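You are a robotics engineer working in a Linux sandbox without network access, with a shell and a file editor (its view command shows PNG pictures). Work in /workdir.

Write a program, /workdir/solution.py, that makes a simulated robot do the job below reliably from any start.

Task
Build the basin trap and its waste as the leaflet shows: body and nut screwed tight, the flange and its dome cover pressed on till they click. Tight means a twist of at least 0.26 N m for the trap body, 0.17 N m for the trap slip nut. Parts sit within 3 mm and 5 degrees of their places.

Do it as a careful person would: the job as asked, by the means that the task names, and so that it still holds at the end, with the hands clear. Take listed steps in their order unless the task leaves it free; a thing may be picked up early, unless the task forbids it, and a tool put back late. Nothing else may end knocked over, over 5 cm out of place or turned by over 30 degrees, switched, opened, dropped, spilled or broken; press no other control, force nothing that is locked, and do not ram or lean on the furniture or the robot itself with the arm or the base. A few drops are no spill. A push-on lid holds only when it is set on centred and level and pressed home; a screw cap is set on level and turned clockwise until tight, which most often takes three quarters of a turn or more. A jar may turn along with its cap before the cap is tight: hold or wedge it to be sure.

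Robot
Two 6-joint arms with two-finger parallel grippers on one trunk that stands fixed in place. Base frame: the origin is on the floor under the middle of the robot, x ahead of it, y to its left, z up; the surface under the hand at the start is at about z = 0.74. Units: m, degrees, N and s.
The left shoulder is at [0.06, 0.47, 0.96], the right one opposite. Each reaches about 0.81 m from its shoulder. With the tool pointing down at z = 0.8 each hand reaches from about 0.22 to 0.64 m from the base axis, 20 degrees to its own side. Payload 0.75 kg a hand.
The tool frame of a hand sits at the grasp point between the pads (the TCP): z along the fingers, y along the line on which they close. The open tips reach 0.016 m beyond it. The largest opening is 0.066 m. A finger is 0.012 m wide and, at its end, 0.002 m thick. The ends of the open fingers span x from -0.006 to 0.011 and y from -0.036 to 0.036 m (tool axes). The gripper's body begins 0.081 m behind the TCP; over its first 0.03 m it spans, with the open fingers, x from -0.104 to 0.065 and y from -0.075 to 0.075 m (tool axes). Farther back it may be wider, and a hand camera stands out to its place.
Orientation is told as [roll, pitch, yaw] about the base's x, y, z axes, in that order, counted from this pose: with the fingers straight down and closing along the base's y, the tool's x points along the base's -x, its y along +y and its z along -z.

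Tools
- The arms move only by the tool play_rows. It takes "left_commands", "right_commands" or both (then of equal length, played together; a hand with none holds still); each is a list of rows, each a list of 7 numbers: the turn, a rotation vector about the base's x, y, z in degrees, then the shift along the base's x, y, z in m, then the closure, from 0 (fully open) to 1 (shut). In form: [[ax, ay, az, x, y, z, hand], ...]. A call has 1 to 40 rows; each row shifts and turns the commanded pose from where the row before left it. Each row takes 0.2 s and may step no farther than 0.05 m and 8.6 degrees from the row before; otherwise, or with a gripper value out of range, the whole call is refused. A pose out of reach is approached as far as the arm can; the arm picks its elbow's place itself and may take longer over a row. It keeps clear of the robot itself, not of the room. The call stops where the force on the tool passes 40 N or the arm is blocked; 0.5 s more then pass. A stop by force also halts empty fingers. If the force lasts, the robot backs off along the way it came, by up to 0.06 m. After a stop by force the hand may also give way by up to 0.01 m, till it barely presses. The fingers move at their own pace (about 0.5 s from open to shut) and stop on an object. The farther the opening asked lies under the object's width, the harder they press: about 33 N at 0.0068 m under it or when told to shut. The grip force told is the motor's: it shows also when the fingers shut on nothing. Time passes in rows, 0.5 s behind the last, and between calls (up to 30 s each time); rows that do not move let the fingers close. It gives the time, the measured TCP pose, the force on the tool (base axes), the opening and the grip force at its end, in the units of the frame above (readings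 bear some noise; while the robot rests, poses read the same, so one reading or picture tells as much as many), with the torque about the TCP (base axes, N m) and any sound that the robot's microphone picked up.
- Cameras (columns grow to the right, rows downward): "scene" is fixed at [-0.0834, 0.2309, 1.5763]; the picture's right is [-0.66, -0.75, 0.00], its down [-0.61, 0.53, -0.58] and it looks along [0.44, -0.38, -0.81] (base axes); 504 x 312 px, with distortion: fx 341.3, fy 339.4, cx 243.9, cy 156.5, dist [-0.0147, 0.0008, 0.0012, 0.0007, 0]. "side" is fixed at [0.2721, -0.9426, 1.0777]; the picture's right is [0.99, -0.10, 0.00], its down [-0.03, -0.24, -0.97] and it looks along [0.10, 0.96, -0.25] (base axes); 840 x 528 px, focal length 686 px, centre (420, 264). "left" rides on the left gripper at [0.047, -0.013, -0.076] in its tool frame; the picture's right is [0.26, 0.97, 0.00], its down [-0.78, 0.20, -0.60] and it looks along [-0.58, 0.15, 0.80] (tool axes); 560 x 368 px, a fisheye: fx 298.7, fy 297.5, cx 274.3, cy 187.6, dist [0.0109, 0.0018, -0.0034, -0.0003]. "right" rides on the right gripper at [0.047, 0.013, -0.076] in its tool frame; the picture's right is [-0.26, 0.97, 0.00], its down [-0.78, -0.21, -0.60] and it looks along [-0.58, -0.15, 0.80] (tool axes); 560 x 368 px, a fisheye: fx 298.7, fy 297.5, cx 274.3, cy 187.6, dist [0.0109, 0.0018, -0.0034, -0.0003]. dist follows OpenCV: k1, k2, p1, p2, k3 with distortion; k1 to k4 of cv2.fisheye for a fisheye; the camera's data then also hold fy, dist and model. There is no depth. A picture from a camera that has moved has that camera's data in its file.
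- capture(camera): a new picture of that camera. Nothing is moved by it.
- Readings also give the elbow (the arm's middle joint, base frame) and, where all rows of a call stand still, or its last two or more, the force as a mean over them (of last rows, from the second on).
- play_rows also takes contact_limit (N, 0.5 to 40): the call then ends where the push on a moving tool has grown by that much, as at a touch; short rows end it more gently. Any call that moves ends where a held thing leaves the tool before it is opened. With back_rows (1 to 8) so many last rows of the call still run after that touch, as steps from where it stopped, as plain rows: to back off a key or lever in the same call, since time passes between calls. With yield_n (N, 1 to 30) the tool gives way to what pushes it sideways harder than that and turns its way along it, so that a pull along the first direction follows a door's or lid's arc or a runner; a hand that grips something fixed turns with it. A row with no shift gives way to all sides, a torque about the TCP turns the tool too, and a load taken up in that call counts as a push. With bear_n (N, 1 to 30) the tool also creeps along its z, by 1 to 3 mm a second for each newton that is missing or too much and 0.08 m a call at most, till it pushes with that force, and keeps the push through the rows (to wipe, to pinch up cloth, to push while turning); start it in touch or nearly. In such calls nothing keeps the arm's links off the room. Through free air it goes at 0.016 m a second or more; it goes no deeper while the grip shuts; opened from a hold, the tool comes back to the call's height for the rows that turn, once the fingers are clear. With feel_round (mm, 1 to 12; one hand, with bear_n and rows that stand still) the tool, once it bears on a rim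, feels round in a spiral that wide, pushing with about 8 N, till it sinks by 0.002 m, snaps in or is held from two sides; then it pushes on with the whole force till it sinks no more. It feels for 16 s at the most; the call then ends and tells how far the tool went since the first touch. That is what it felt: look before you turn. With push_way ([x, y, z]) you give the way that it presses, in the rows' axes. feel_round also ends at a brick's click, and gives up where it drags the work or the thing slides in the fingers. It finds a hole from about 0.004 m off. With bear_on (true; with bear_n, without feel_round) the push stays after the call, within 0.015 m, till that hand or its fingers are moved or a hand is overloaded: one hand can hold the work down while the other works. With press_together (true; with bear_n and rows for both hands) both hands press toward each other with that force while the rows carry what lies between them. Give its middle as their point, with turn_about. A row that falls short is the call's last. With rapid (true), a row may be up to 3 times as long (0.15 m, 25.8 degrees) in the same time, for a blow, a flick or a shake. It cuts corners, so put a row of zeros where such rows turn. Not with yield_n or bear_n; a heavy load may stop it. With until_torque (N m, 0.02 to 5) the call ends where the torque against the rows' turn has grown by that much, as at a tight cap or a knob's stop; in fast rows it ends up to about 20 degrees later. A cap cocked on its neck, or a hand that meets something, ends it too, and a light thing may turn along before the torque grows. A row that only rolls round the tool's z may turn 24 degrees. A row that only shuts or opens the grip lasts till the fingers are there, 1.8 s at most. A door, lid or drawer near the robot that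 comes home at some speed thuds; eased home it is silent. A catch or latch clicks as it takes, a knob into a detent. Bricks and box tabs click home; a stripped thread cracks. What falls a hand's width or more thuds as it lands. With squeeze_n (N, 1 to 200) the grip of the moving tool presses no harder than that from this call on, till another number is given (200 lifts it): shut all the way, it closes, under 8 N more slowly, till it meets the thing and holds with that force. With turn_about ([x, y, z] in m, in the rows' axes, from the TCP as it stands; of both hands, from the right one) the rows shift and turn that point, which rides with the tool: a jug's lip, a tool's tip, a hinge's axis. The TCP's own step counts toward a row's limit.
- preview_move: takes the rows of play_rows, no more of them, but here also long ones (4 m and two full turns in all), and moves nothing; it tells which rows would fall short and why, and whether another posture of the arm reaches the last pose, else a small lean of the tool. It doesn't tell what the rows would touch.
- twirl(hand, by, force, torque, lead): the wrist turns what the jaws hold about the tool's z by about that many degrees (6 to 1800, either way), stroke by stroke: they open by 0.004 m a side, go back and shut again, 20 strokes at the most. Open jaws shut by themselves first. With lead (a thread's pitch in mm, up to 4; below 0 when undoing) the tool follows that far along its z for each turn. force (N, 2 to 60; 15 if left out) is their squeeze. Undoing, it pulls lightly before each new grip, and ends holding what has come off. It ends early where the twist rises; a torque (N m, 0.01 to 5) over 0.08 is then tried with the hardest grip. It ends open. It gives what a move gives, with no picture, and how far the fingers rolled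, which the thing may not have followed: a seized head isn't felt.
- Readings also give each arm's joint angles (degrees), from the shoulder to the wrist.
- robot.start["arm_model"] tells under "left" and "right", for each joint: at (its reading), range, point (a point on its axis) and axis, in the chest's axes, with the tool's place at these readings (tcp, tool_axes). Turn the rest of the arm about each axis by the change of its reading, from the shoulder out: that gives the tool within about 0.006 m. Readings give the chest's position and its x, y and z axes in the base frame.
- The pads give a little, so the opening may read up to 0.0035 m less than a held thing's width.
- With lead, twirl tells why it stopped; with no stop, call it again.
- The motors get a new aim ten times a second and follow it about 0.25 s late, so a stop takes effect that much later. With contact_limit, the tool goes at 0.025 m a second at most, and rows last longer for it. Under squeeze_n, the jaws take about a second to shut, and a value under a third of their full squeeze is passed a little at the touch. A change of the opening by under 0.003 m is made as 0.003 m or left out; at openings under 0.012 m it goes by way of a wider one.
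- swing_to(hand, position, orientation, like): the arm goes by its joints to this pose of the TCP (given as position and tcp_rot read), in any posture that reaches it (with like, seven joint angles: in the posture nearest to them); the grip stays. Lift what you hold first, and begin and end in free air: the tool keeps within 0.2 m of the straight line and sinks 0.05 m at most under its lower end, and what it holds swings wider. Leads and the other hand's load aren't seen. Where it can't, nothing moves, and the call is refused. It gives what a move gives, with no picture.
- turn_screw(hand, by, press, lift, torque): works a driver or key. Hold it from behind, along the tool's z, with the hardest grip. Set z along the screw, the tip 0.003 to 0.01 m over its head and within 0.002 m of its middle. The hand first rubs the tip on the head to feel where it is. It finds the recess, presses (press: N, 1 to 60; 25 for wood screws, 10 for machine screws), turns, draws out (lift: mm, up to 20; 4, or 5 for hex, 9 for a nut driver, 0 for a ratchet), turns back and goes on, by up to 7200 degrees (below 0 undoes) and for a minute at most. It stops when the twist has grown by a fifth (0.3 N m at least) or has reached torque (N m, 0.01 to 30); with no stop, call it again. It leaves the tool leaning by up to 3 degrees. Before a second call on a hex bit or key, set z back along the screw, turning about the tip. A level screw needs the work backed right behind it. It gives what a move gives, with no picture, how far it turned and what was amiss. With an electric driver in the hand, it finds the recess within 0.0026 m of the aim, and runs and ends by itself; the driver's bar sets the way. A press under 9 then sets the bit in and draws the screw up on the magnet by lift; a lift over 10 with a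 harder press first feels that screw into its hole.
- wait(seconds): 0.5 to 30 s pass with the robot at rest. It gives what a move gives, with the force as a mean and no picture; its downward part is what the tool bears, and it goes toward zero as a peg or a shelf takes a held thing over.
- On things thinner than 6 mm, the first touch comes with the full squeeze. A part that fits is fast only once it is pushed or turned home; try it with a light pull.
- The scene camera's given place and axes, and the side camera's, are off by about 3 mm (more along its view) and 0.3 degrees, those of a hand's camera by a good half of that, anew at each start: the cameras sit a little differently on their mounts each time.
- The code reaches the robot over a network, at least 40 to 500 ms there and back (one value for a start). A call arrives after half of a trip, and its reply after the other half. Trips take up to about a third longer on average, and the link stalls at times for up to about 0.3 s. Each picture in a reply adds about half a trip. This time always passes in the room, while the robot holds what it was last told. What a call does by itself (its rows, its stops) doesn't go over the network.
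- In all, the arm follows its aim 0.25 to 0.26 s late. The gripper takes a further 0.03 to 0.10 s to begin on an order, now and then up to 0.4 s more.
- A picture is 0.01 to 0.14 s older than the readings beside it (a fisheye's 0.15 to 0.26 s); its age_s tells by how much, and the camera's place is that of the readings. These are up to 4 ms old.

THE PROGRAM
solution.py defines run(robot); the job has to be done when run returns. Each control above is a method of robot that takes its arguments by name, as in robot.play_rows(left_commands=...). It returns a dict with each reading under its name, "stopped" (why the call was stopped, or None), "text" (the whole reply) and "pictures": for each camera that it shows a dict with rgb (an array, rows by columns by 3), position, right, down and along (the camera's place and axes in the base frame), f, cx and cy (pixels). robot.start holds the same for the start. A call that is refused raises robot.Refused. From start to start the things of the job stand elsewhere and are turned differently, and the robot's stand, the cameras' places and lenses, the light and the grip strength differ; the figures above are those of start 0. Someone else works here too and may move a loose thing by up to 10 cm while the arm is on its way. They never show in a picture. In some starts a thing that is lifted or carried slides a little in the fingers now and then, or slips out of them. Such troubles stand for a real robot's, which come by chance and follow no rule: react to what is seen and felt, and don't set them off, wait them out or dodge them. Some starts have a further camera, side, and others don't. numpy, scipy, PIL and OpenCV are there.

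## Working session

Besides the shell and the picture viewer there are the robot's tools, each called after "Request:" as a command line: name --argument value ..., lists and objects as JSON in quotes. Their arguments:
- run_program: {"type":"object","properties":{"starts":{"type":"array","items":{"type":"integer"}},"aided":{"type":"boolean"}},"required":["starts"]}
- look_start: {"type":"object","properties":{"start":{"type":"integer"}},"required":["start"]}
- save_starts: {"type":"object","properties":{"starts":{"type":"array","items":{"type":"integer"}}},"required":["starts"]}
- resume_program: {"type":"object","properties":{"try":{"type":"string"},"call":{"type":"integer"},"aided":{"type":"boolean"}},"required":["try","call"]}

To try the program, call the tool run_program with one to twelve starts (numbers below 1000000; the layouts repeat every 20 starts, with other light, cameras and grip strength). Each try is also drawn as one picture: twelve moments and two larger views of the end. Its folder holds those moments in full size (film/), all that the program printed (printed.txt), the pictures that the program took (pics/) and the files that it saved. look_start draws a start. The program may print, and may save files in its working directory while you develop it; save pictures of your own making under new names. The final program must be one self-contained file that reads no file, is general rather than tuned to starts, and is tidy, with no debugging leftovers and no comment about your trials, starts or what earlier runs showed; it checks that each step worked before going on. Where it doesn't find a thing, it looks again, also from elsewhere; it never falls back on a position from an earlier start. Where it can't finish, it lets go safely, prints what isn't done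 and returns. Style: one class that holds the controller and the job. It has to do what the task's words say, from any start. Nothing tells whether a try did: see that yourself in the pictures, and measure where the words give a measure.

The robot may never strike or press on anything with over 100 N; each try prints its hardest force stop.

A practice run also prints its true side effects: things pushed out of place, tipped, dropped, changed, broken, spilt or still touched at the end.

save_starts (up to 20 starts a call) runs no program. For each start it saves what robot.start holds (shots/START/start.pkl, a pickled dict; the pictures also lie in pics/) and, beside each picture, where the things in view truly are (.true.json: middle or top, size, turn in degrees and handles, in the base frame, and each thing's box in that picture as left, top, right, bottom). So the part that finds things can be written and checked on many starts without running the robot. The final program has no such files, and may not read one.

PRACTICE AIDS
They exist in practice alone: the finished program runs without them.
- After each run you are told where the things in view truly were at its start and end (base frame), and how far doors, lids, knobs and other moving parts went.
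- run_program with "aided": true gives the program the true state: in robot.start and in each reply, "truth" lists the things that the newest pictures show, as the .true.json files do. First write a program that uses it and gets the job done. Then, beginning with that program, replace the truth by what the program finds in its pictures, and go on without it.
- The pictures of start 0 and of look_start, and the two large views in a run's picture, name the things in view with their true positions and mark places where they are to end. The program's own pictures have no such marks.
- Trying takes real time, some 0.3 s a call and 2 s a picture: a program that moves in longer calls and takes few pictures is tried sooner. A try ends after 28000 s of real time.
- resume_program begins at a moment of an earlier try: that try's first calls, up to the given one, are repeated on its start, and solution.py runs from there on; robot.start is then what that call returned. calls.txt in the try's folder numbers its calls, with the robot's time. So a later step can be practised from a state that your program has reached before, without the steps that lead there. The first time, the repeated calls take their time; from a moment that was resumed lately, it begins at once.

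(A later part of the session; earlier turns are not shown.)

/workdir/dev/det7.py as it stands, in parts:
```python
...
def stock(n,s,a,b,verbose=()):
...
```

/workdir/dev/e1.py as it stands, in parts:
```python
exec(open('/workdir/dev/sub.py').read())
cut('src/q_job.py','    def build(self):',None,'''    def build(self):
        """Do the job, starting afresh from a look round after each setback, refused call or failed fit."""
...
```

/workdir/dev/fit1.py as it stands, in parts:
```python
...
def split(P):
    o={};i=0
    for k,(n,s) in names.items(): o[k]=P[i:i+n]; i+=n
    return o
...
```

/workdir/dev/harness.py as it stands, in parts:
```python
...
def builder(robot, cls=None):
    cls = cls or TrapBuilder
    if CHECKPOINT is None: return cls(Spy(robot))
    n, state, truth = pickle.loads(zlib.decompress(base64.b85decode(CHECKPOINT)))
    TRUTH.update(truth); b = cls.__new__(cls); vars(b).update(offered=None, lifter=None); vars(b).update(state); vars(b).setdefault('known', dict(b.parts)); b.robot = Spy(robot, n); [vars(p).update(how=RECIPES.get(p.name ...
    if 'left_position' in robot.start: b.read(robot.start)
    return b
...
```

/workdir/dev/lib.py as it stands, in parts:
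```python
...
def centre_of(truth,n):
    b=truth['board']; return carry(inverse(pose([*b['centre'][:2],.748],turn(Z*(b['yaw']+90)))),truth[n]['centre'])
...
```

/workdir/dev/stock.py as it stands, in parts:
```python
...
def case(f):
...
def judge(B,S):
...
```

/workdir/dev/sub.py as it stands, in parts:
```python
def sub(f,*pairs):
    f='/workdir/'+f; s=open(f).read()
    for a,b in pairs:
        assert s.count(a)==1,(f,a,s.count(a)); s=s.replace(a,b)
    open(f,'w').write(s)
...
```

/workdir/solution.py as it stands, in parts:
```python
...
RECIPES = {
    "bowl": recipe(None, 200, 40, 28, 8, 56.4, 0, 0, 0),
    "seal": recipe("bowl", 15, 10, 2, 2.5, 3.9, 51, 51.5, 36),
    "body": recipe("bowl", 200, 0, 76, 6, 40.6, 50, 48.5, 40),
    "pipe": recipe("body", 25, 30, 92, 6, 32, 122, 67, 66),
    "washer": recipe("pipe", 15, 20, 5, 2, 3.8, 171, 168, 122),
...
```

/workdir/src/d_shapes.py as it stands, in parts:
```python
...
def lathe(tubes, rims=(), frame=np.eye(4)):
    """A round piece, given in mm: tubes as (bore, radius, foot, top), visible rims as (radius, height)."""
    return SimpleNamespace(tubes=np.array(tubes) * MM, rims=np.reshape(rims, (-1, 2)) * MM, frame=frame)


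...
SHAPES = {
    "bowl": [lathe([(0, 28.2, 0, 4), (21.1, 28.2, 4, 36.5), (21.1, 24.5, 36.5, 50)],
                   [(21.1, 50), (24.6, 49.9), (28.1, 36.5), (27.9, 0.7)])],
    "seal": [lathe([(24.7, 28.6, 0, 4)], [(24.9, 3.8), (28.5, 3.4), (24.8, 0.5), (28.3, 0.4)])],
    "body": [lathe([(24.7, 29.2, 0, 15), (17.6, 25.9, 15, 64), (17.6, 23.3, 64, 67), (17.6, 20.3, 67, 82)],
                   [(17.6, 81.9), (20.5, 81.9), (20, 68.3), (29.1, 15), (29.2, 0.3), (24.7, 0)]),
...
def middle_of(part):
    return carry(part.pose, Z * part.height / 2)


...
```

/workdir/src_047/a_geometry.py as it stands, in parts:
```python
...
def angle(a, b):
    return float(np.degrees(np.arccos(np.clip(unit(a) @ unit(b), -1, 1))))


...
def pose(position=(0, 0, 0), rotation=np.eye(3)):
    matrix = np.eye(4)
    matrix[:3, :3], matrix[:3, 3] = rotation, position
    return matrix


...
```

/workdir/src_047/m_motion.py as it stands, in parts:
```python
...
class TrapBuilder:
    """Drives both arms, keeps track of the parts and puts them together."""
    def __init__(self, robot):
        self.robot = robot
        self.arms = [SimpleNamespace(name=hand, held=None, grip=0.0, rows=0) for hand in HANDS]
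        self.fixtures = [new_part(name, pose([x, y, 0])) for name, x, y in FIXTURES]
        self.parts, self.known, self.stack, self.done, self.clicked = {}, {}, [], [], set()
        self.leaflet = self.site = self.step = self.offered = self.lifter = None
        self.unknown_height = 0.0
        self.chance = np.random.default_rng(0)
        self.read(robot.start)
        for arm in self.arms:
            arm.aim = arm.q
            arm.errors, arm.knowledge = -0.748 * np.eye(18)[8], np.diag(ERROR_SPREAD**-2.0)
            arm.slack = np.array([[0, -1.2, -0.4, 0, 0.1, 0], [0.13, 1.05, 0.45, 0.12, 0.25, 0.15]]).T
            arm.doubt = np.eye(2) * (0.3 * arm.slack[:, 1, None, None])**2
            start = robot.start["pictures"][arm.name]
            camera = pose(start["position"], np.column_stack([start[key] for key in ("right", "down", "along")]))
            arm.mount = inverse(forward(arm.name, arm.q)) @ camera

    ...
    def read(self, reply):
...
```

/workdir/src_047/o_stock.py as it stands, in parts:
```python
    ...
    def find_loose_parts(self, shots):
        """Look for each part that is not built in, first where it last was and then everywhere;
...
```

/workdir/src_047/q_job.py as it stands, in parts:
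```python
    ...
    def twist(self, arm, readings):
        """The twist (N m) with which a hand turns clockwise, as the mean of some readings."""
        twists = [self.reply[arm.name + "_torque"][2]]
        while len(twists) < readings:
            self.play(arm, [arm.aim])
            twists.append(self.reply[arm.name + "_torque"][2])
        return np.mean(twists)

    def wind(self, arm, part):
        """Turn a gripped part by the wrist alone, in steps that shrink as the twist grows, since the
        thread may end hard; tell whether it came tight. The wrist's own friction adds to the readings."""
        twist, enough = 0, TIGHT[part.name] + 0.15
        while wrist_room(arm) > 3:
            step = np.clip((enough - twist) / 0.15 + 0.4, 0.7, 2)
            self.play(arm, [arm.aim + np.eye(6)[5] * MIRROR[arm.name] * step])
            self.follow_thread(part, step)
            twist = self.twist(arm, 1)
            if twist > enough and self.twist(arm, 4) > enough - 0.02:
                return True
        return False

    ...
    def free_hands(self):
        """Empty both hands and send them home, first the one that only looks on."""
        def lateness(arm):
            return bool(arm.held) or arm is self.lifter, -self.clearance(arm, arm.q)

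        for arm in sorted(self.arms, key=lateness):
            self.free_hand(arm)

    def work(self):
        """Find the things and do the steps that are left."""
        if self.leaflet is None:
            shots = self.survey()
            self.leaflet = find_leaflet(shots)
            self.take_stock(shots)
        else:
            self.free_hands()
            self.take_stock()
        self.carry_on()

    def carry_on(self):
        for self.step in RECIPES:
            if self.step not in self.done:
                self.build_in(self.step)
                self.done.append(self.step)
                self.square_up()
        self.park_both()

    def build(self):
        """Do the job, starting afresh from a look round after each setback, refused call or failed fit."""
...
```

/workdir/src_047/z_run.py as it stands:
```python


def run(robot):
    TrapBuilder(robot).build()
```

```bash
cd /workdir && cat src/n_planning.py; cat dev/lib.py | head -60; cat exp/job.py
```

```text
    # -------------------------------------------------------------- finding the way

    def other(self, arm):
        return self.arms[arm is self.arms[0]]

    def shoulder(self, arm):
        return carry(base_pose(arm.name, arm.errors), SHOULDER[arm.name])

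    def parts_but(self, *but):
        return [part for part in self.parts.values() if not any(part is one for one in but)]

    def cloud(self, arm, q, gap):
        """Points on a hand and its forearm, and the room that each of them needs."""
        tool = self.tool(arm, q)
        elbow = carry(base_pose(arm.name, arm.errors), elbow_at(arm.name, q))
        forearm = np.linspace(elbow, carry(tool, -Z * HAND_LENGTH), 8)
        return np.vstack([hand_points(tool, gap), forearm]), np.r_[HAND_MARGIN, [0.045] * 8]

    def room(self, points, *but):
        """Distance of points from the table and all that lies on it."""
        centre = points.mean(0)
        span = np.linalg.norm(points - centre, axis=1).max() + 0.12
        near = [part for part in self.parts_but(*but) + self.fixtures
                if np.linalg.norm(part.pose[:3, 3] - centre) < span]
        return np.min([points[:, 2] - floor_under(points) - self.unknown_height,
                       off_leaflet(points, self.leaflet), distance_to(points, near)], 0)

    def margins(self, arm, q, gap, but=(), load=False):
        """The room that each point of a hand, and of its load, has to spare at these joint angles."""
        points, needs = self.cloud(arm, q, gap)
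        if load:
            points = np.vstack([points, carry(self.tool(arm, q) @ arm.hold, arm.held.skin)])
            needs = np.r_[needs, np.zeros(len(arm.held.skin))]
        other = self.other(arm)
        theirs, their_needs = self.cloud(other, other.q, other.gap)
        apart, index = cKDTree(theirs).query(points, distance_upper_bound=0.12)
        apart -= np.r_[their_needs, 0][index] + 0.004
        own = off_platform(carry(inverse(base_pose(arm.name, arm.errors)), points))
        return np.min([self.room(points, arm.held, *but), apart, own], 0) - needs

    def clearance(self, arm, q):
        return self.margins(arm, q, arm.gap, load=bool(arm.held)).min()

    def way_up(self, arm, q, rise, back=0.0):
        """Joint angles that raise the tool and back it off, drawing it in as far as the arm's length asks."""
        tool = shifted(backed(self.tool(arm, q), back), Z * rise)
        wrist = carry(tool, -Z * HAND_LENGTH) - self.shoulder(arm)
        excess = np.linalg.norm(wrist[:2]) - np.sqrt(max(0.598**2 - wrist[2]**2, 0))
        return self.line(arm, q, shifted(tool, -unit(wrist * [1, 1, 0]) * max(excess, 0)), 0.03) if rise + back else []

    def route(self, arm, goal, detours=0):
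        """The lowest clear path to joint angles: direct, by way of home or by one of some random
        detours. None if there is none."""
        least = min(self.clearance(arm, arm.q), self.clearance(arm, goal))
        need = min(0.015, 0.7 * least - MM, least - MM) - 0.003 * (detours > 0)
        level = self.tool(arm, goal)[2, 3] - self.tool(arm)[2, 3]
        rises = [(0, 0)] + [(rise + max(level, 0), rise + max(-level, 0)) for rise in (0, 0.04, 0.09, 0.15, 0.22)]
        ends = [(self.way_up(arm, arm.q, first, back), self.way_up(arm, goal, last, back))
                for back in (0, 0.06) for first, last in rises]
        asides = filter(allowed, [end + self.chance.normal(0, 15, 6) for end in [arm.q, goal] * detours])
        for via, (out, into) in product([[], [HOME], *([aside] for aside in asides)], ends):
            if out is None or into is None:
                continue
            stops = [[arm.q, *out][-1], *via, [goal, *into][-1]]
            over = sum((self.between(arm, a, b) for a, b in zip(stops, stops[1:])), [])
            path = out + over + [goal, *into][::-1][1:]
            if all(self.clearance(arm, q) > need for q in path) and \
                    all(self.clearance(arm, (a + b) / 2) > need for a, b in zip([arm.q, *path], path)):
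                return path
        return None

    def travel(self, arm, goal):
        """Go to joint angles round whatever is in the way, swinging by the joints through a straight wrist."""
        if np.abs(goal - arm.q).max() < 1:
            return
        path = self.route(arm, goal) or self.route(arm, goal, 40)
        if path is None:
            raise Setback("found no clear way for the %s hand" % arm.name)
        for bend, stretch in groupby((q for q in path if abs(q[4]) > STRAIGHT_WRIST), lambda q: np.sign(q[4])):
            stretch = list(stretch)
            if bend != np.sign(arm.q[4]):
                self.swing(arm, stretch[0])
            self.steer(arm, stretch)

    def strain(self, q):
        """How awkward a posture is: near a straight elbow or wrist, or a joint's limit."""
        spare = np.minimum(q - JOINT_LOW, JOINT_HIGH - q).min()
        wrist = max(30 - abs(q[4]), 0) + 10 * (q[4] < 0) + (abs(q[3]) + abs(q[5])) / 40
        return max(50 - q[2], 0) + max(12 - spare, 0) + wrist

    def easiest(self, arm, options, gap, rise=0.0, but=(), wound=False):
        """Of some (cost, tool pose), the one that is least awkward and least crowded, with room
        to back off and to rise; None if none is clear. Wound, the wrist can turn far clockwise.
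        A part lies in the fingers a little otherwise than planned, so a loaded hand makes do with less room."""
        ranked, best, least = [], None, (-4 if arm.held else -1) * MM
        for cost, tool in options:
            q = self.joints(arm, tool, HOME)
            near = q is not None and [q, *(self.joints(arm, there, q) for there in
                                           (backed(tool, 0.03), shifted(tool, Z * rise)))]
            if near and all(at is not None for at in near):
                cost += max(map(self.strain, near)) + wound * (MIRROR[arm.name] * q[5] + 160) / 4
                ranked.append(SimpleNamespace(cost=cost, arm=arm, tool=tool, near=near))
        for option in sorted(ranked, key=lambda option: option.cost):
            if best and best.cost < option.cost + 0.5 * best.crowding:
                break
            margins = np.concatenate([self.margins(arm, q, gap, but) for q in option.near[:2]])
            option.crowding = 300 * np.linalg.norm(np.maximum(0.008 - margins, 0))
            option.cost += option.crowding + 3000 * max(0.002 - margins.min(), 0)
            if margins.min() > least and (best is None or option.cost < best.cost):
                best = option
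        return best

    def viewpoint(self, arm, target, distance, lean, heading, either_way=False):
        """Joint angles from which a hand sees a point, as nearly as may be from that far, at that
        lean and along that heading; None if it can't see the point at all."""
        options, own = [], bearing(target - self.shoulder(arm))
        sight = arm.mount[:3, :3] @ unit(np.array([0, -0.27, 1]))
        for swing, tip, scale in product(range(-90, 91, 15), (-15, 0, 15, 30, 45, 60), (1, 1.2, 1.5, 1.9)):
            axes = tool_axes(own + swing, tip)
            q = self.joints(arm, pose(target - axes @ (arm.mount[:3, 3] + sight * distance * scale), axes), HOME)
            if q is not None:
                askew = abs(wrap(2 * (own + swing - heading)) / 2 if either_way else wrap(own + swing - heading))
                options.append((40 * scale + abs(tip - lean) / 2 + askew / 3 + self.strain(q) / 4, q))
        others = [part for part in self.parts.values() if distance_to(target[None], [part])[0] > 0.02]
        for _, q in sorted(options, key=lambda option: option[0])[:120]:
            eye = true_camera(arm, arm.errors, q)[:3, 3]
            if not hidden(target[None], eye, others)[0] and self.clearance(arm, q) > 0.018 and self.route(arm, q):
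                return q
        return None

    def park(self, arm):
        """Send a hand home. Over many rows, or at a stop, the motors' aim strays from what is known of it."""
        self.travel(arm, HOME)
        if arm.rows > 100:
            self.swing(arm, HOME)

    def park_both(self):
        """Send both hands home, first the one that has a clear way."""
        for arm in sorted(self.arms, key=lambda arm: self.route(arm, HOME) is None):
            self.park(arm)
"""exec-able: loads src + helpers for offline work"""
import glob,sys,pickle,time
exec(''.join(open(f).read() for f in sorted(glob.glob('/workdir/src/*.py'))))
sys.path.insert(0,'/workdir/dev'); from cam0 import sheet
np.set_printoptions(precision=2,suppress=True,linewidth=220)
def rundir(n,s=None): return sorted(glob.glob('/workdir/runs/%03d_start%s'%(n,'*' if s is None else s)))[0]
def load_shots(n,s=None,a=-1,b=1e9):
    out=[]
    for d in pickle.load(open(rundir(n,s)+'/shots.pkl','rb')):
        if not a<=d.get('n',0)<=b: continue
        sh=SimpleNamespace(**d)
        if sh.image.ndim<3: sh.image=cv2.GaussianBlur(cv2.imdecode(sh.image,1).astype(np.float32),(0,0),.7)
        sh.image=sh.image.astype(np.float32); out.append(sh)
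    return out
def bgr(shot): return np.ascontiguousarray(np.clip(shot.image[...,::-1],0,255).astype(np.uint8))
def save(ims,cols,name='a'): cv2.imwrite('/workdir/v/%s.png'%name,sheet(ims,cols))
def text(im,t,at=(3,14),col=(0,255,255),s=.45): cv2.putText(im,str(t),at,0,s,(0,0,0),3); cv2.putText(im,str(t),at,0,s,col,1); return im
def overlay(s,parts,centre=None,w=160,size=400,col=(0,0,255),gamma=1,others=()):
    c=project(s,centre if centre is not None else carry(parts[0].pose,Z*SHAPES[parts[0].name][0].tubes[:,3].max()/2)); k=size/w
    im=cv2.resize(cv2.getRectSubPix(bgr(s),(w,w),tuple(map(float,np.clip(c,-500,1000)))),(size,size),interpolation=cv2.INTER_CUBIC); eye=s.camera[:3,3]
    im=(255*(im/255.)**gamma).astype(np.uint8)
    for p in parts:
        pts,_=edges_of(p,eye,4*np.linalg.norm(eye-p.pose[:3,3])/300); pts=pts[~hidden(pts,eye,[*parts,*others])]
        for u in (project(s,pts)-c)*k+(size-1)/2:
            if abs(u).max()<2000: cv2.circle(im,(int(u[0]*8),int(u[1]*8)),7,col if p.name!='washer' else (255,255,0),-1,cv2.LINE_AA,3)
    return im[::-1,::-1].copy()
def P(name,T): return new_part(name,T)
def truth_pose(truth,n):
    b=truth['board']; B=inverse(pose([*b['centre'][:2],.748],turn(Z*(b['yaw']+90)))); t=truth[n]
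    c=carry(B,t['centre']); R=turn(Z*(t['yaw']-b['yaw']-90))
    return pose(c-R@[0.013*(n=='body'),0,t['size'][2]/2],R)
def survey_of(l): return load_shots(28+(l>=10),20+l)
def state_of(l): return pickle.load(open(rundir(28+(l>=10),20+l)+'/ck_cal.pkl','rb'))
def centre_of(truth,n):
    b=truth['board']; return carry(inverse(pose([*b['centre'][:2],.748],turn(Z*(b['yaw']+90)))),truth[n]['centre'])
def builder_of(path):
    n,state,truth=pickle.load(open(path,'rb')); b=TrapBuilder.__new__(TrapBuilder); vars(b).update(offered=None, lifter=None); vars(b).update(state); vars(b).setdefault('known',dict(b.parts)); b.truth=truth; [vars(p).setdefault('how',RECIPES.get(p.name)) for p in b.parts.values()]; [vars(a).setdefault('rows',0) for a in b.arms]; return b
# traced full job
def fmt(v): return np.round(np.asarray(v) * 1e3, 1).tolist()
def where(p): return '%s at %s tilt %.1f' % (p.name, fmt(p.pose[:3, 3]), angle(p.pose[:3, 2], Z))
def truth_of(n):
    t = TRUTH.get(n)
    return ' | true mid %s tilt %s z %s' % (np.round(true_at(n) * 1e3).tolist(), t['tilt'], np.round((np.array(t['foot_top_z']) - .748) * 1e3).tolist()) if t and 'board' in TRUTH else ''
_is_seen = is_seen
def is_seen(part, shots, others):
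    r = _is_seen(part, shots, others); is_seen.last = (round(float(agreement(part, shots, others)), 3), bool(r)); return r
class T_(TrapBuilder):
    tag = ''
    def say(s, *a): print('[%d %.0fs]' % (s.robot.n, s.reply['time']), *a)
    def mark(s):
        sync()
        for sh in SHOTS[-2:]:
            if s.robot.n - sh['n'] < 3: sh['drawn'] = {n: p.pose.copy() for n, p in s.parts.items()}
    def snap(s, arm):
        sh = TrapBuilder.snap(s, arm); keep(sh, str(s.step), s.robot.png); sh.slim.update(n=s.robot.n, drawn={n: p.pose.copy() for n, p in s.parts.items()}); return sh
    def survey(s):
        r = TrapBuilder.survey(s); sync(); return r
    def take_stock(s, *a):
        TrapBuilder.take_stock(s, *a)
        for p in s.parts.values(): s.say('stock', where(p), truth_of(p.name))
        s.stock_call = s.robot.n
    def find_loose_parts(s, shots):
        s.quiet = True; r = TrapBuilder.find_loose_parts(s, shots); s.quiet = False; s.say('doubts', fmt(r), 'found', len(s.parts)); return r
    def build_in(s, name):
        s.tries = getattr(s, 'tries', 0) + 1; checkpoint(s, '%02d_%s' % (s.tries, name)); s.say('=== STEP', name); TrapBuilder.build_in(s, name)
    def choose_site(s):
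        r = TrapBuilder.choose_site(s); s.say('site', fmt(r), 'reach', s.reaches(r[None]).ravel(), 'in way', [p.name for p in s.in_the_way(r)]); return r
    def plan(s, part, places, *a):
        t = time.process_time(); r = TrapBuilder.plan(s, part, places, *a)
        s.say('plan', part.name, len(places), 'places ->', r and (r.arm.name, 'slant %.0f' % angle(r.grasp[:3, 2], -Z), 'lean %.0f' % angle(r.tool[:3, 2], -Z), 'cost %.0f' % r.cost, r.near[0].round().tolist()), 'cpu %.1f' % (time.process_time() - t)); return r
    def refit(s, part, shots, shift):
        T = part.pose; r = TrapBuilder.refit(s, part, shots, shift); s.mark()
        if not getattr(s, 'quiet', 0): s.say('refit', where(part), 'moved', fmt(step_between(T, part.pose)[:3]), is_seen.last, truth_of(part.name))
        return r
    def close_on(s, arm, part):
        try: TrapBuilder.close_on(s, arm, part)
        finally: s.say('closed gap', fmt(arm.gap))
    def check_hold(s, arm, shot):
        H = arm.hold; TrapBuilder.check_hold(s, arm, shot); s.mark(); d = step_between(H, arm.hold)
        s.say('hold', arm.held.name, 'change', fmt(d[:3]), d[3:].round(1), 'agree %.2f' % agreement(arm.held, [shot], []), 'gap', fmt(arm.gap))
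    def bring(s, arm, *a):
        r = TrapBuilder.bring(s, arm, *a); s.say('brought to', fmt(r[:3, 3]), 'q', arm.q.round()); return r
    def find_stack(s, shots, *a):
        T = s.stack[0].pose; r = TrapBuilder.find_stack(s, shots, *a); s.mark(); s.stack_note = 'stack moved %s agree %.2f' % (fmt((s.stack[0].pose - T)[:2, 3]), r); return r
    def sight(s, arm):
        TrapBuilder.sight(s, arm); s.mark(); p = arm.held; b = s.parts[RECIPES[s.step].onto]
        s.say('sight: off axis', fmt(p.pose[:2, 3] - s.on_axis(p.pose[2, 3])[:2]), 'z', fmt(p.pose[2, 3]), 'tilt', np.degrees(p.pose[:2, 2]).round(1), 'base tilt', np.degrees(b.pose[:2, 2]).round(1), s.stack_note)
    def settle(s, arm, goal, within=.0005, tries=5):
        n = s.robot.n; r = TrapBuilder.settle(s, arm, goal, within, tries)
        if within < .0008: s.say('  settled', fmt(step_between(goal, s.tool(arm))[:3]), 'in', s.robot.n - n)
        return r
    def lower(s, arm, goal, most, *a):
        n = s.robot.n; s.pushed = 0
        try: TrapBuilder.lower(s, arm, goal, most, *a)
        finally: s.say('  lowered: left', fmt(step_between(goal, s.tool(arm))[:3]), 'in', s.robot.n - n, 'push', s.pushed, 'F', s.reply[arm.name + '_ft_force'])
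    def steer(s, arm, path, free=True, push=np.zeros(3)):
        s.pushed = -push[2]; TrapBuilder.steer(s, arm, path, free, push)
        if hasattr(s, 'turning'): s.turning.append('%d:%.2f/%.1f/z%.1f' % (-push[2], s.reply[arm.name + '_torque'][2], abs(arm.aim[5] - arm.q[5]), s.tool(arm)[2, 3] * 1e3))
    def stroke(s, arm, part):
        s.turning = []; q = arm.q[5]
        try: return TrapBuilder.stroke(s, arm, part)
        finally: s.say('stroke', arm.name, 'q5 %.0f..%.0f' % (q, arm.q[5]), ' '.join(s.turning)); del s.turning
    def take_hold(s, part):
        checkpoint(s, 'hold%d' % s.robot.n); r = TrapBuilder.take_hold(s, part); s.mark(); s.say('regrip', where(part), s.stack_note, truth_of(part.name)); return r
    def lift_stack(s, arm, h):
        TrapBuilder.lift_stack(s, arm, h); s.say('lifted', where(s.stack[0]), 'gap', fmt(arm.gap))
    def brace(s, arm):
        TrapBuilder.brace(s, arm); h = s.other(arm); s.say('braced', h.name, h.q.round(), 'lean %.0f' % angle(s.tool(h)[:3, 2], -Z), s.stack_note, truth_of('bowl'), 'F', s.reply[arm.name + '_ft_force'], s.reply[h.name + '_ft_force'])
    def twist(s, arm, n):
        r = TrapBuilder.twist(s, arm, n); s.twists.append('%.0f:%.2f/%.1f%s' % (arm.q[5], r, abs(arm.aim[5] - arm.q[5]), '*' * (n > 1))); return r
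    def tighten(s, arm, part):
        s.twists = []
        try: return TrapBuilder.tighten(s, arm, part)
        finally: s.say('tighten', arm.name, len(s.twists), 'run %.2f' % np.median([float(t.split(':')[1].split('/')[0]) for t in s.twists] or [0]), ' '.join(s.twists[-24:]))
    def inspect(s, arm, part):
        try: r = TrapBuilder.inspect(s, arm, part)
        finally: s.mark(); s.say('inspect', where(part), is_seen.last, s.stack_note, truth_of(part.name))
        s.say('  proud', fmt(r)); return r
    def view(s, arm, *w):
        r = TrapBuilder.view(s, arm, *w)
        if not r: s.say('no viewpoint', arm.name, fmt(w[0]))
        return r
    def dip(s, arm, point, target, depth):
        n = s.robot.n; TrapBuilder.dip(s, arm, point, target, depth); s.say('  dipped in', s.robot.n - n, 'off', fmt(carry(s.tool(arm), point) - target), 'F', s.reply[arm.name + '_ft_force'])
    def route(s, arm, goal, detours=0):
        r = TrapBuilder.route(s, arm, goal, detours)
        if detours: s.say('DETOUR', arm.name, r is not None, arm.q.round(), goal.round())
        return r
    def swing(s, arm, q):
        a = arm.q; TrapBuilder.swing(s, arm, q)
        if s.leaflet is not None and (np.abs(q - HOME).max() > 0 or np.abs(a - q).max() > 2 or np.abs(arm.q - q).max() > 2): s.say('swing', arm.name, a.round(), q.round(), 'off', (arm.q - q).round(1))
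    def work(s):
        s.setbacks = getattr(s, 'setbacks', -1) + 1
        if s.setbacks > MAX_SETBACKS: raise KeyboardInterrupt('too many setbacks')
        try:
            if s.resumed: s.resumed = False; return s.carry_on()
            s.from_work = 1; checkpoint(s, 'work%d' % s.setbacks); s.from_work = 0; return TrapBuilder.work(s)
        except Exception as e:
            if not isinstance(e, Setback): print('ERROR', traceback.format_exc()[-1500:])
            s.say('SETBACK', e, [f.name for f in traceback.extract_tb(e.__traceback__) if f.name not in ('steer', 'play')][-7:]); raise
MAX_SETBACKS = 6
def experiment(robot):
    b = builder(robot, T_); b.setbacks = -1; b.resumed = CHECKPOINT is not None and not getattr(b, 'from_work', 0); b.build(); b.say('finished', b.done)
    print(' ' * 2000); b.say('finished', len(b.done), 'setbacks', b.setbacks)
```

```bash
cd /workdir && grep -h "tighten" runs/04[1236]_*/printed.txt | awk '{printf "%s %s %s %s %s | ", $4,$5,$6,$7,""; for(i=NF-5;i<=NF;i++) printf "%s ", $i; print ""}' | head -80
```

```text
left 0 run 0.00  | 852s] tighten left 0 run 0.00 
the lifted stack is  | 'build_in', 'screw', 'tighten', 'tighten', 'brace', 'brace'] 
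left 82 run 0.07  | 23:0.29/1.9 22:0.36/1.9 22:0.34/1.9 21:0.37/1.9 21:0.38/2.3 20:0.37/2.2* 
left 115 run 0.06  | -10:0.07/0.6 -11:0.08/0.8 -13:0.05/0.8 -15:0.11/0.6 -15:0.44/2.0 -16:0.41/1.7* 
left 15 run 0.17  | 147:0.11/0.4 145:0.26/1.0 145:0.33/1.3 144:0.33/1.5 144:0.41/1.8 143:0.38/1.5* 
left 89 run 0.05  | 17:0.16/1.0 16:0.21/1.1 15:0.26/1.1 15:0.28/1.5 14:0.33/1.5 14:0.30/1.1* 
left 13 run 0.22  | 162:0.18/0.9 161:0.29/1.1 161:0.26/0.6* 161:0.22/1.2 160:0.30/1.3 160:0.28/1.0* 
left 97 run 0.06  | -15:0.03/0.9 -18:0.06/0.7 -20:0.06/0.8 -21:0.23/1.6 -22:0.43/2.0 -22:0.40/1.8* 
right 19 run 0.27  | -138:0.27/1.8 -137:0.33/1.8 -137:0.38/2.0 -137:0.35/1.8* -136:0.39/2.2 -136:0.37/2.0* 
right 93 run 0.06  | -13:0.24/1.3 -13:0.20/1.6 -12:0.29/1.7 -12:0.23/1.5* -11:0.33/1.6 -11:0.30/1.4* 
right 14 run 0.26  | -163:0.26/1.4 -162:0.26/1.0 -162:0.25/1.3 -161:0.25/1.1 -161:0.30/1.7 -160:0.28/1.2* 
left 93 run 0.06  | -16:0.47/1.9 -16:0.43/1.8* 0:0.05/|again| -18:0.10/0.9 -19:0.40/2.0 -19:0.36/1.7* 
left 39 run 0.07  | 113:0.08/0.3 111:0.26/1.0 111:0.34/1.5 110:0.34/1.6 109:0.44/1.7 109:0.41/1.4* 
left 106 run 0.06  | 4:0.05/0.3 2:0.06/0.4 -0:0.09/0.5 -2:0.06/0.2 -3:0.30/1.3 -3:0.27/1.1* 
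right 97 run 0.06  | -2:0.09/0.6 -0:0.06/0.5 2:0.09/0.5 4:0.18/0.8 4:0.43/1.7 4:0.39/1.6* 
right 11 run 0.27  | -169:0.28/1.6 -168:0.23/1.5 -168:0.25/1.5 -167:0.24/1.3 -167:0.30/1.8 -166:0.27/1.7* 
right 91 run 0.06  | 5:0.06/0.1 7:0.08/0.1 9:0.22/0.2 10:0.33/0.8 10:0.42/1.1 10:0.37/1.0* 
right 9 run 0.33  | -155:0.39/1.4 -155:0.37/1.2* 0:0.05/|again| -159:0.01/0.2 -159:0.42/1.5 -158:0.38/1.2* 
right 16 run 0.22  | -156:0.30/1.0 -155:0.32/1.1 -155:0.35/1.4 -155:0.33/1.7 -154:0.45/1.6 -154:0.39/1.4* 
right 102 run 0.06  | 3:0.06/0.2 4:0.25/0.1 5:0.25/0.4 5:0.28/0.4 6:0.29/0.4 6:0.28/0.3* 
left 16 run 0.13  | 146:0.17/0.7 145:0.29/1.2 144:0.33/1.1 143:0.36/1.3 143:0.45/1.4 142:0.40/1.2* 
left 12 run 0.07  | 167:0.04/0.3 166:0.07/0.5 164:0.01/0.4 162:0.05/0.5 161:0.34/1.6 161:0.31/1.3* 
right 94 run 0.06  | -5:0.05/0.9 -3:0.03/0.8 -1:0.06/0.5 0:0.24/1.5 1:0.39/2.0 1:0.39/1.8* 
right 102 run 0.06  | 4:0.25/1.4 5:0.29/1.2 5:0.25/0.9* 5:0.26/1.4 6:0.36/1.5 6:0.30/1.2* 
left 91 run 0.06  | -9:0.30/1.2 -9:0.34/1.5 -10:0.41/1.5 -11:0.39/1.8 -11:0.42/1.7 -12:0.41/1.6* 
right 5 run 0.32  | 0.32 -154:0.32/1.7 -153:0.36/1.6 -153:0.30/1.6* -152:0.33/1.7 -152:0.32/1.5* 
left 89 run 0.07  | -4:0.16/0.4 -6:0.22/0.7 -7:0.36/1.3 -8:0.41/1.4 -8:0.42/1.5 -9:0.41/1.3* 
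left 94 run 0.08  | 4:0.32/0.7 3:0.33/0.8 3:0.30/0.5* 3:0.32/0.6 2:0.34/0.8 2:0.31/0.6* 
right 82 run 0.05  | 1:0.06/0.7 3:0.12/0.4 5:0.23/1.1 6:0.35/1.8 6:0.47/1.9 6:0.46/1.7* 
right 9 run 0.29  | -149:0.29/0.5 -148:0.30/0.7 -147:0.27/0.4 -147:0.30/1.1 -147:0.38/1.2 -146:0.35/1.0* 
right 82 run 0.06  | -17:0.41/1.4 -16:0.29/1.4 -15:0.16/1.2 -13:0.20/1.0 -12:0.45/1.9 -11:0.40/1.4* 
right 97 run 0.07  | 5:0.31/1.3 6:0.29/1.3 6:0.36/1.6 6:0.29/1.3* 7:0.36/1.5 7:0.30/1.2* 
left 23 run 0.07  | 121:0.07/0.2 119:0.07/0.3 117:0.03/0.3 115:0.15/0.6 115:0.51/2.2 115:0.47/1.9* 
left 4 run 0.30  | run 0.30 155:0.16/0.9 154:0.30/1.7 154:0.35/1.6 153:0.30/1.4* 
left 85 run 0.07  | 5:0.31/0.7 4:0.35/1.0 3:0.38/1.0 2:0.41/1.1 2:0.43/1.1 2:0.39/1.0* 
left 81 run 0.07  | 19:0.08/0.2 17:0.07/0.1 15:0.25/0.9 15:0.32/1.1 14:0.37/1.3 14:0.30/1.1* 
left 0 run 0.00  | 939s] tighten left 0 run 0.00 
the arm was stopped:  | 'tighten', 'brace', 'brace', 'lift_stack', 'lift_stack', 'go'] 
left 81 run 0.06  | 10:0.03/0.3 8:0.05/0.1 7:0.06/0.4 5:0.26/0.8 4:0.45/1.6 4:0.41/1.6* 
left 84 run 0.07  | 19:0.29/1.5 19:0.32/1.6 18:0.33/1.7 18:0.29/1.4* 17:0.33/1.7 17:0.31/1.4* 
right 89 run 0.06  | 13:0.14/0.7 14:0.39/1.7 14:0.45/1.7 15:0.39/1.4* 15:0.44/1.9 15:0.43/1.7* 
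right 84 run 0.06  | -10:0.06/0.6 -8:0.07/0.9 -6:0.06/0.7 -5:0.24/0.3 -5:0.36/0.7 -4:0.32/0.2* 
right 81 run 0.06  | -11:0.05/0.2 -10:0.28/1.2 -9:0.43/1.5 -9:0.38/1.4* -8:0.46/1.4 -8:0.41/1.3* 
right 89 run 0.07  | -10:0.06/0.1 -9:0.06/0.4 -6:0.06/0.2 -5:0.13/0.8 -4:0.37/1.4 -4:0.33/1.1* 
left 81 run 0.07  | 4:0.06/0.2 2:0.09/0.6 1:0.37/1.4 1:0.41/1.7 0:0.49/2.0 0:0.48/1.8* 
left 84 run 0.07  | 14:0.28/1.2 13:0.29/1.4 13:0.31/1.3 12:0.32/1.0 11:0.35/1.2 11:0.31/1.0* 
left 88 run 0.07  | 3:0.14/1.2 2:0.26/1.7 1:0.34/2.2 1:0.39/2.6 -0:0.44/2.6 -0:0.42/2.5* 
left 87 run 0.07  | 11:0.31/1.1 10:0.35/0.6 9:0.29/0.3* 9:0.32/0.9 9:0.35/1.1 9:0.33/0.8* 
right 80 run 0.06  | -10:0.11/0.4 -8:0.10/0.4 -7:0.09/0.6 -5:0.28/1.3 -5:0.42/2.1 -5:0.41/2.0* 
right 86 run 0.06  | -11:0.30/1.2 -11:0.35/1.2 -10:0.30/0.8* -10:0.30/1.1 -9:0.34/1.3 -9:0.31/1.1* 
right 78 run 0.05  | -11:0.06/0.8 -9:0.07/0.6 -7:0.06/0.9 -6:0.31/1.7 -6:0.46/2.2 -5:0.42/2.0* 
right 82 run 0.07  | -16:0.29/1.5 -15:0.32/1.6 -14:0.32/1.3 -13:0.30/1.2 -13:0.34/1.3 -12:0.30/0.9* 
left 55 run 0.06  | 59:0.03/0.9 57:0.07/0.8 55:0.06/0.5 54:0.23/1.6 53:0.53/2.3 52:0.42/1.7* 
left 101 run 0.06  | -27:0.33/1.6 -27:0.28/1.3* -28:0.30/1.7 -28:0.29/1.8 -29:0.34/1.8 -29:0.31/1.4* 
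```

```bash
cd /workdir && ls v/stock | wc -l; ls v/stock | head -60 | tr '\n' ' '; cat dev/harness.py | head -80
```

```text
73
36_42_0.pkl 36_42_1.pkl 36_42_2.pkl 36_42_3.pkl 36_42_4.pkl 36_44_0.pkl 36_45_0.pkl 36_45_1.pkl 36_45_2.pkl 36_45_3.pkl 36_45_4.pkl 36_45_5.pkl 36_45_6.pkl 36_49_0.pkl 36_49_1.pkl 36_49_2.pkl 36_49_3.pkl 36_49_4.pkl 36_49_5.pkl 36_49_6.pkl 36_54_0.pkl 36_54_1.pkl 36_54_2.pkl 36_54_3.pkl 36_54_4.pkl 36_60_0.pkl 36_60_1.pkl 37_45_4.pkl 37_45_6.pkl 38_45_1.pkl 38_45_2.pkl 40_43_0.pkl 40_46_0.pkl 40_48_0.pkl 40_49_0.pkl 40_52_0.pkl 40_55_0.pkl 40_61_0.pkl 40_64_0.pkl 41_43_0.pkl 41_43_1.pkl 41_43_2.pkl 41_43_3.pkl 41_43_4.pkl 41_43_5.pkl 41_46_0.pkl 41_46_1.pkl 41_46_2.pkl 41_48_0.pkl 41_48_1.pkl 41_48_2.pkl 41_48_3.pkl 41_49_0.pkl 41_49_1.pkl 41_49_2.pkl 41_52_0.pkl 41_55_0.pkl 41_55_1.pkl 41_55_2.pkl 41_55_3.pkl 

# ================================================================== dev harness (never in the final file)
import resource, pickle, time, base64, zlib, traceback
np.set_printoptions(precision=2, suppress=True, linewidth=220)
KEYS = {'bowl': 'bowl', 'seal': 'seal', 'pipe': 'pipe', 'washer': 'washer', 'slip ring': 'ring', 'basket': 'basket', 'body': 'body',
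        'nut': 'nut', 'flange': 'flange', 'dome': 'dome', 'teal work board': 'board', 'leaflet': 'leaflet'}
LOG = []
TRUTH = {}
def note_truth(r):
    for t in r.get('truth') or []:
        for k, n in KEYS.items():
            if k in t['name'] and (n != 'leaflet') == ('leaflet' not in t['name']): TRUTH[n] = t
class Spy:
    def __init__(s, robot, n=0):
        s._r = robot; s.start = robot.start; s.n = n; note_truth(robot.start)
        LOG.append(('start', {}, {}, n))
    def __getattr__(s, name):
        f = getattr(s._r, name)
        if name == 'Refused': return f
        def call(**kw):
            r = f(**kw); s.n += 1; note_truth(r)
            LOG.append((name, kw, {k: v for k, v in r.items() if k not in ('pictures', 'truth') and (k != 'text' or name != 'capture')}, s.n))
            if name == 'capture': s.png = cv2.imencode('.png', r['pictures'][kw['camera']]['rgb'])[1]
            else:
                snd = [l for l in r.get('text', '').split('\n') if any(w in l.lower() for w in ('sound', 'click', 'thud', 'heard', 'crack'))]
                if snd: print('   [%d] SOUND' % s.n, snd)
            return r
        return call
def board_frame():
    b = TRUTH['board']; return pose([*b['centre'][:2], 0.748], turn(Z * (b['yaw'] + 90)))
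def true_at(n): return carry(inverse(board_frame()), TRUTH[n]['centre'])
def tell(*names):
    for n in names:
        t = TRUTH.get(n)
        if t: print('     truth', n, true_at(n) * 1e3, 'yaw', t['yaw'], 'tilt', t['tilt'], 'z', (np.array(t['foot_top_z']) - .748) * 1e3)
SHOTS = []
RECENT = []
def keep(shot, tag='', png=None):
    shot.slim = dict(hand=shot.hand, q=shot.q, gap=shot.gap, lens=shot.lens, image=png, tag=tag, truth=dict(TRUTH)); SHOTS.append(shot.slim)
    RECENT.append(shot); sync(); del RECENT[:-14]
    if len(SHOTS) > 14: del RECENT[:-2]
    return shot
def sync():
    for sh in RECENT: sh.slim.update(tool=sh.tool, camera=sh.camera, balance=getattr(sh, 'balance', None))
def dump():
    sync(); pickle.dump(SHOTS, open('shots.pkl', 'wb')); pickle.dump(LOG, open('log.pkl', 'wb'))
def checkpoint(b, name):
    pickle.dump((b.robot.n, {k: v for k, v in vars(b).items() if k not in ('robot', 'reply')}, dict(TRUTH)), open('ck_%s.pkl' % name, 'wb'))
    print('checkpoint', name, 'call', b.robot.n)
def builder(robot, cls=None):
    cls = cls or TrapBuilder
    if CHECKPOINT is None: return cls(Spy(robot))
    n, state, truth = pickle.loads(zlib.decompress(base64.b85decode(CHECKPOINT)))
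    TRUTH.update(truth); b = cls.__new__(cls); vars(b).update(offered=None, lifter=None); vars(b).update(state); vars(b).setdefault('known', dict(b.parts)); b.robot = Spy(robot, n); [vars(p).update(how=RECIPES.get(p.name)) for p in b.parts.values()]; [vars(a).setdefault('rows', 0) for a in b.arms]
    if 'left_position' in robot.start: b.read(robot.start)
    return b
def run(robot):
    t = time.process_time()
    try: experiment(robot)
    except (Exception, KeyboardInterrupt): print(traceback.format_exc()[-1500:]); print(' ' * 1900); print(traceback.format_exc()[-100:])
    dump(); print('cpu', round(time.process_time() - t, 1), 'MB', resource.getrusage(resource.RUSAGE_SELF).ru_maxrss // 1024, 'calls', len(LOG), 'pictures', sum(l[0] == 'capture' for l in LOG))
```

```bash
cd /workdir && cat > dev/stock_fl.py <<'E'
import sys
A_=sys.argv; sys.argv=sys.argv[:1]
exec(open('/workdir/dev/stock.py').read().split("if __name__")[0])
if A_[1]=='old': SHAPES['flange']=[lathe([(16.3, 18.8, 0, 18), (13.7, 20, 18, 43), (15.9, 29.2, 43, 46)],[(28.4, 45.9), (16, 46), (13.7, 43.2), (29, 43.2), (13.7, 18), (20.2, 18.3), (18.8, 0),(16.3, 0)])]
for f in sorted(glob.glob('/workdir/v/stock/*_0.pkl')):
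    t=time.time(); B,S=case(f); B.known={}
    d=B.find_loose_parts(S); tr=S[-1].truth; p=B.parts.get('flange')
    e=np.linalg.norm(middle_of(p)-centre_of(tr,'flange'))*1e3 if p else -1
    print(os.path.basename(f)[:-4],'flange %.2f e%.1f tilt %d/%d'%(p.worth if p else 0,e,angle(p.pose[:3,2],Z) if p else -1,tr['flange']['tilt']),'| doubts',len(d),' | '.join(judge(B,S)),'t%d'%(time.time()-t),flush=True)
E
(OMP_NUM_THREADS=1 python dev/stock_fl.py old > /tmp/fl_old.txt 2>&1 &); OMP_NUM_THREADS=1 timeout 570 python dev/stock_fl.py new > /tmp/fl_new.txt 2>&1; cat /tmp/fl_old.txt; echo; cat /tmp/fl_new.txt
```

```text
36_42_0 flange 0.26 e1.7 tilt 0/0 | doubts 0  t20
36_44_0 flange 0.25 e2.0 tilt 78/78 | doubts 0  t21
36_45_0 flange 0.24 e1.4 tilt 79/78 | doubts 0  t21
36_49_0 flange 0.29 e1.2 tilt 0/0 | doubts 0  t22
36_54_0 flange 0.29 e0.6 tilt 0/0 | doubts 0 seal 0.18 e1 0/0 t21
36_60_0 flange 0.29 e0.8 tilt 0/0 | doubts 0  t23
40_43_0 flange 0.30 e0.7 tilt 0/0 | doubts 0  t19
40_46_0 flange 0.33 e0.9 tilt 0/0 | doubts 0 seal 0.17 e1 0/0 t21
40_48_0 flange 0.30 e0.8 tilt 0/0 | doubts 0 **body 0.27 e6 91/91 t21
40_49_0 flange 0.29 e0.9 tilt 0/0 | doubts 0  t23
40_52_0 flange 0.23 e1.2 tilt 0/0 | doubts 0 seal 0.18 e1 0/0 t20
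40_55_0 flange 0.26 e0.6 tilt 13/13 | doubts 0  t18
40_61_0 flange 0.25 e0.9 tilt 78/78 | doubts 0  t17
40_64_0 flange 0.24 e1.8 tilt 78/78 | doubts 0  t15
41_43_0 flange 0.30 e0.5 tilt 0/0 | doubts 0  t15
41_46_0 flange 0.33 e1.0 tilt 0/0 | doubts 0 seal 0.17 e1 0/0 t17
41_48_0 flange 0.30 e0.6 tilt 0/0 | doubts 0  t17
41_49_0 flange 0.29 e1.0 tilt 0/0 | doubts 0  t17
41_52_0 flange 0.23 e1.2 tilt 0/0 | doubts 0  t17
41_55_0 flange 0.27 e0.6 tilt 13/13 | doubts 0  t18
41_61_0 flange 0.26 e1.0 tilt 78/78 | doubts 0  t18
41_64_0 flange 0.23 e1.8 tilt 78/78 | doubts 0  t16

36_42_0 flange 0.27 e1.6 tilt 0/0 | doubts 0  t21
36_44_0 flange 0.25 e1.9 tilt 78/78 | doubts 0  t20
36_45_0 flange 0.24 e1.4 tilt 79/78 | doubts 0  t22
36_49_0 flange 0.28 e1.3 tilt 0/0 | doubts 0  t22
36_54_0 flange 0.29 e0.8 tilt 0/0 | doubts 0 seal 0.18 e1 0/0 t20
36_60_0 flange 0.28 e0.7 tilt 0/0 | doubts 0  t23
40_43_0 flange 0.29 e0.7 tilt 0/0 | doubts 0  t18
40_46_0 flange 0.34 e0.9 tilt 0/0 | doubts 0 seal 0.17 e1 0/0 t22
40_48_0 flange 0.30 e0.7 tilt 0/0 | doubts 0 **body 0.27 e6 91/91 t22
40_49_0 flange 0.28 e1.1 tilt 0/0 | doubts 0  t22
40_52_0 flange 0.24 e1.1 tilt 0/0 | doubts 0 seal 0.18 e1 0/0 t20
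40_55_0 flange 0.27 e0.6 tilt 13/13 | doubts 0  t18
40_61_0 flange 0.25 e0.9 tilt 78/78 | doubts 0  t17
40_64_0 flange 0.24 e1.8 tilt 78/78 | doubts 0  t16
41_43_0 flange 0.29 e0.4 tilt 0/0 | doubts 0  t16
41_46_0 flange 0.34 e1.1 tilt 0/0 | doubts 0 seal 0.17 e1 0/0 t17
41_48_0 flange 0.30 e0.7 tilt 0/0 | doubts 0  t18
41_49_0 flange 0.28 e1.0 tilt 0/0 | doubts 0  t17
41_52_0 flange 0.24 e1.1 tilt 0/0 | doubts 0  t17
41_55_0 flange 0.27 e0.5 tilt 13/13 | doubts 0  t19
41_61_0 flange 0.26 e1.0 tilt 78/78 | doubts 0  t18
41_64_0 flange 0.23 e2.1 tilt 78/78 | doubts 0  t17
```

```bash
cd /workdir && python - <<'E'
exec(open('dev/sub.py').read())
sub('src/q_job.py',
('''            if twist > enough and self.twist(arm, 4) > enough - 0.02:
                return True
''','''            if twist > enough:
                self.tightness[part.name] = self.twist(arm, 4)
                if self.tightness[part.name] > enough - 0.02:
                    return True
'''),
('''            self.free_hands()
        print("Not done:", ", ".join(name for name in RECIPES if name not in self.done))
        return None
''','''            self.free_hands()
        return None

    def report(self):
        """Print which steps are done, with the twists that the wrist read and the clicks that were heard."""
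        notes = {name: " (clicked)" for name in self.clicked}
        notes.update({name: " (%.2f N m)" % twist for name, twist in self.tightness.items()})
        print("Done:", ", ".join(name + notes.get(name, "") for name in self.done))
        if len(self.done) < len(RECIPES):
            print("Not done:", ", ".join(name for name in RECIPES if name not in self.done))
'''))
sub('src/m_motion.py',
('''        self.parts, self.known, self.stack, self.done, self.clicked = {}, {}, [], [], set()
''','''        self.parts, self.known, self.stack, self.done = {}, {}, [], []
        self.clicked, self.tightness = set(), {}
'''))
sub('src/z_run.py',
('''    TrapBuilder(robot).build()
''','''    builder = TrapBuilder(robot)
    builder.build()
    builder.report()
'''))
sub('dev/harness.py',("vars(b).update(offered=None, lifter=None)","vars(b).update(offered=None, lifter=None, tightness={})"))
sub('dev/lib.py',("vars(b).update(offered=None, lifter=None)","vars(b).update(offered=None, lifter=None, tightness={})"))
E
python build.py && python dev/lint.py; diff src_047/q_job.py src/q_job.py; tail -32 solution.py; awk 'length>120' solution.py | wc -l; (OMP_NUM_THREADS=1 timeout 300 python dev/dry.py 0 2 2>&1 | tail -8)
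```

```text
2067 lines
unused def run
unused def __init__
undefined set()
unknown self. set()
long []
227,228c227,230
<             if twist > enough and self.twist(arm, 4) > enough - 0.02:
<                 return True
---
>             if twist > enough:
>                 self.tightness[part.name] = self.twist(arm, 4)
>                 if self.tightness[part.name] > enough - 0.02:
>                     return True
346d347
<         print("Not done:", ", ".join(name for name in RECIPES if name not in self.done))
347a349,356
> 
>     def report(self):
>         """Print which steps are done, with the twists that the wrist read and the clicks that were heard."""
>         notes = {name: " (clicked)" for name in self.clicked}
>         notes.update({name: " (%.2f N m)" % twist for name, twist in self.tightness.items()})
>         print("Done:", ", ".join(name + notes.get(name, "") for name in self.done))
>         if len(self.done) < len(RECIPES):
>             print("Not done:", ", ".join(name for name in RECIPES if name not in self.done))
            if self.step not in self.done:
                self.build_in(self.step)
                self.done.append(self.step)
                self.square_up()
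        self.park_both()

    def build(self):
        """Do the job, starting afresh from a look round after each setback, refused call or failed fit."""
        setbacks = Counter()
        while setbacks[self.step] < 8:
            try:
                return self.work()
            except Exception as setback:
                print("Setback:", setback)
                setbacks[self.step] += 1
        with suppress(Exception):
            self.free_hands()
        return None

    def report(self):
        """Print which steps are done, with the twists that the wrist read and the clicks that were heard."""
        notes = {name: " (clicked)" for name in self.clicked}
        notes.update({name: " (%.2f N m)" % twist for name, twist in self.tightness.items()})
        print("Done:", ", ".join(name + notes.get(name, "") for name in self.done))
        if len(self.done) < len(RECIPES):
            print("Not done:", ", ".join(name for name in RECIPES if name not in self.done))


def run(robot):
    builder = TrapBuilder(robot)
    builder.build()
    builder.report()
0
0 L0 OK t33 reach [0.53 0.51] bowl: set nut 0 [ -64. -192.] set bowl 0 [-112.   60.] seal: NOVIEW seal body: pipe: washer: ring: nut: flange: basket: dome:
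1 L1 OK t28 reach [0.53 0.57] bowl: set bowl 0 [-112.   12.] seal: body: set body 0 [-112. -156.] pipe: washer: ring: (moved nut [  18. -182.   12.] ) nut: flange: basket: dome:
```

```bash
cd /workdir && cp -r src src_048 && md5sum solution.py
```

```text
5e7b49311c901b7aa4d8af5fcaacfe04  solution.py
```

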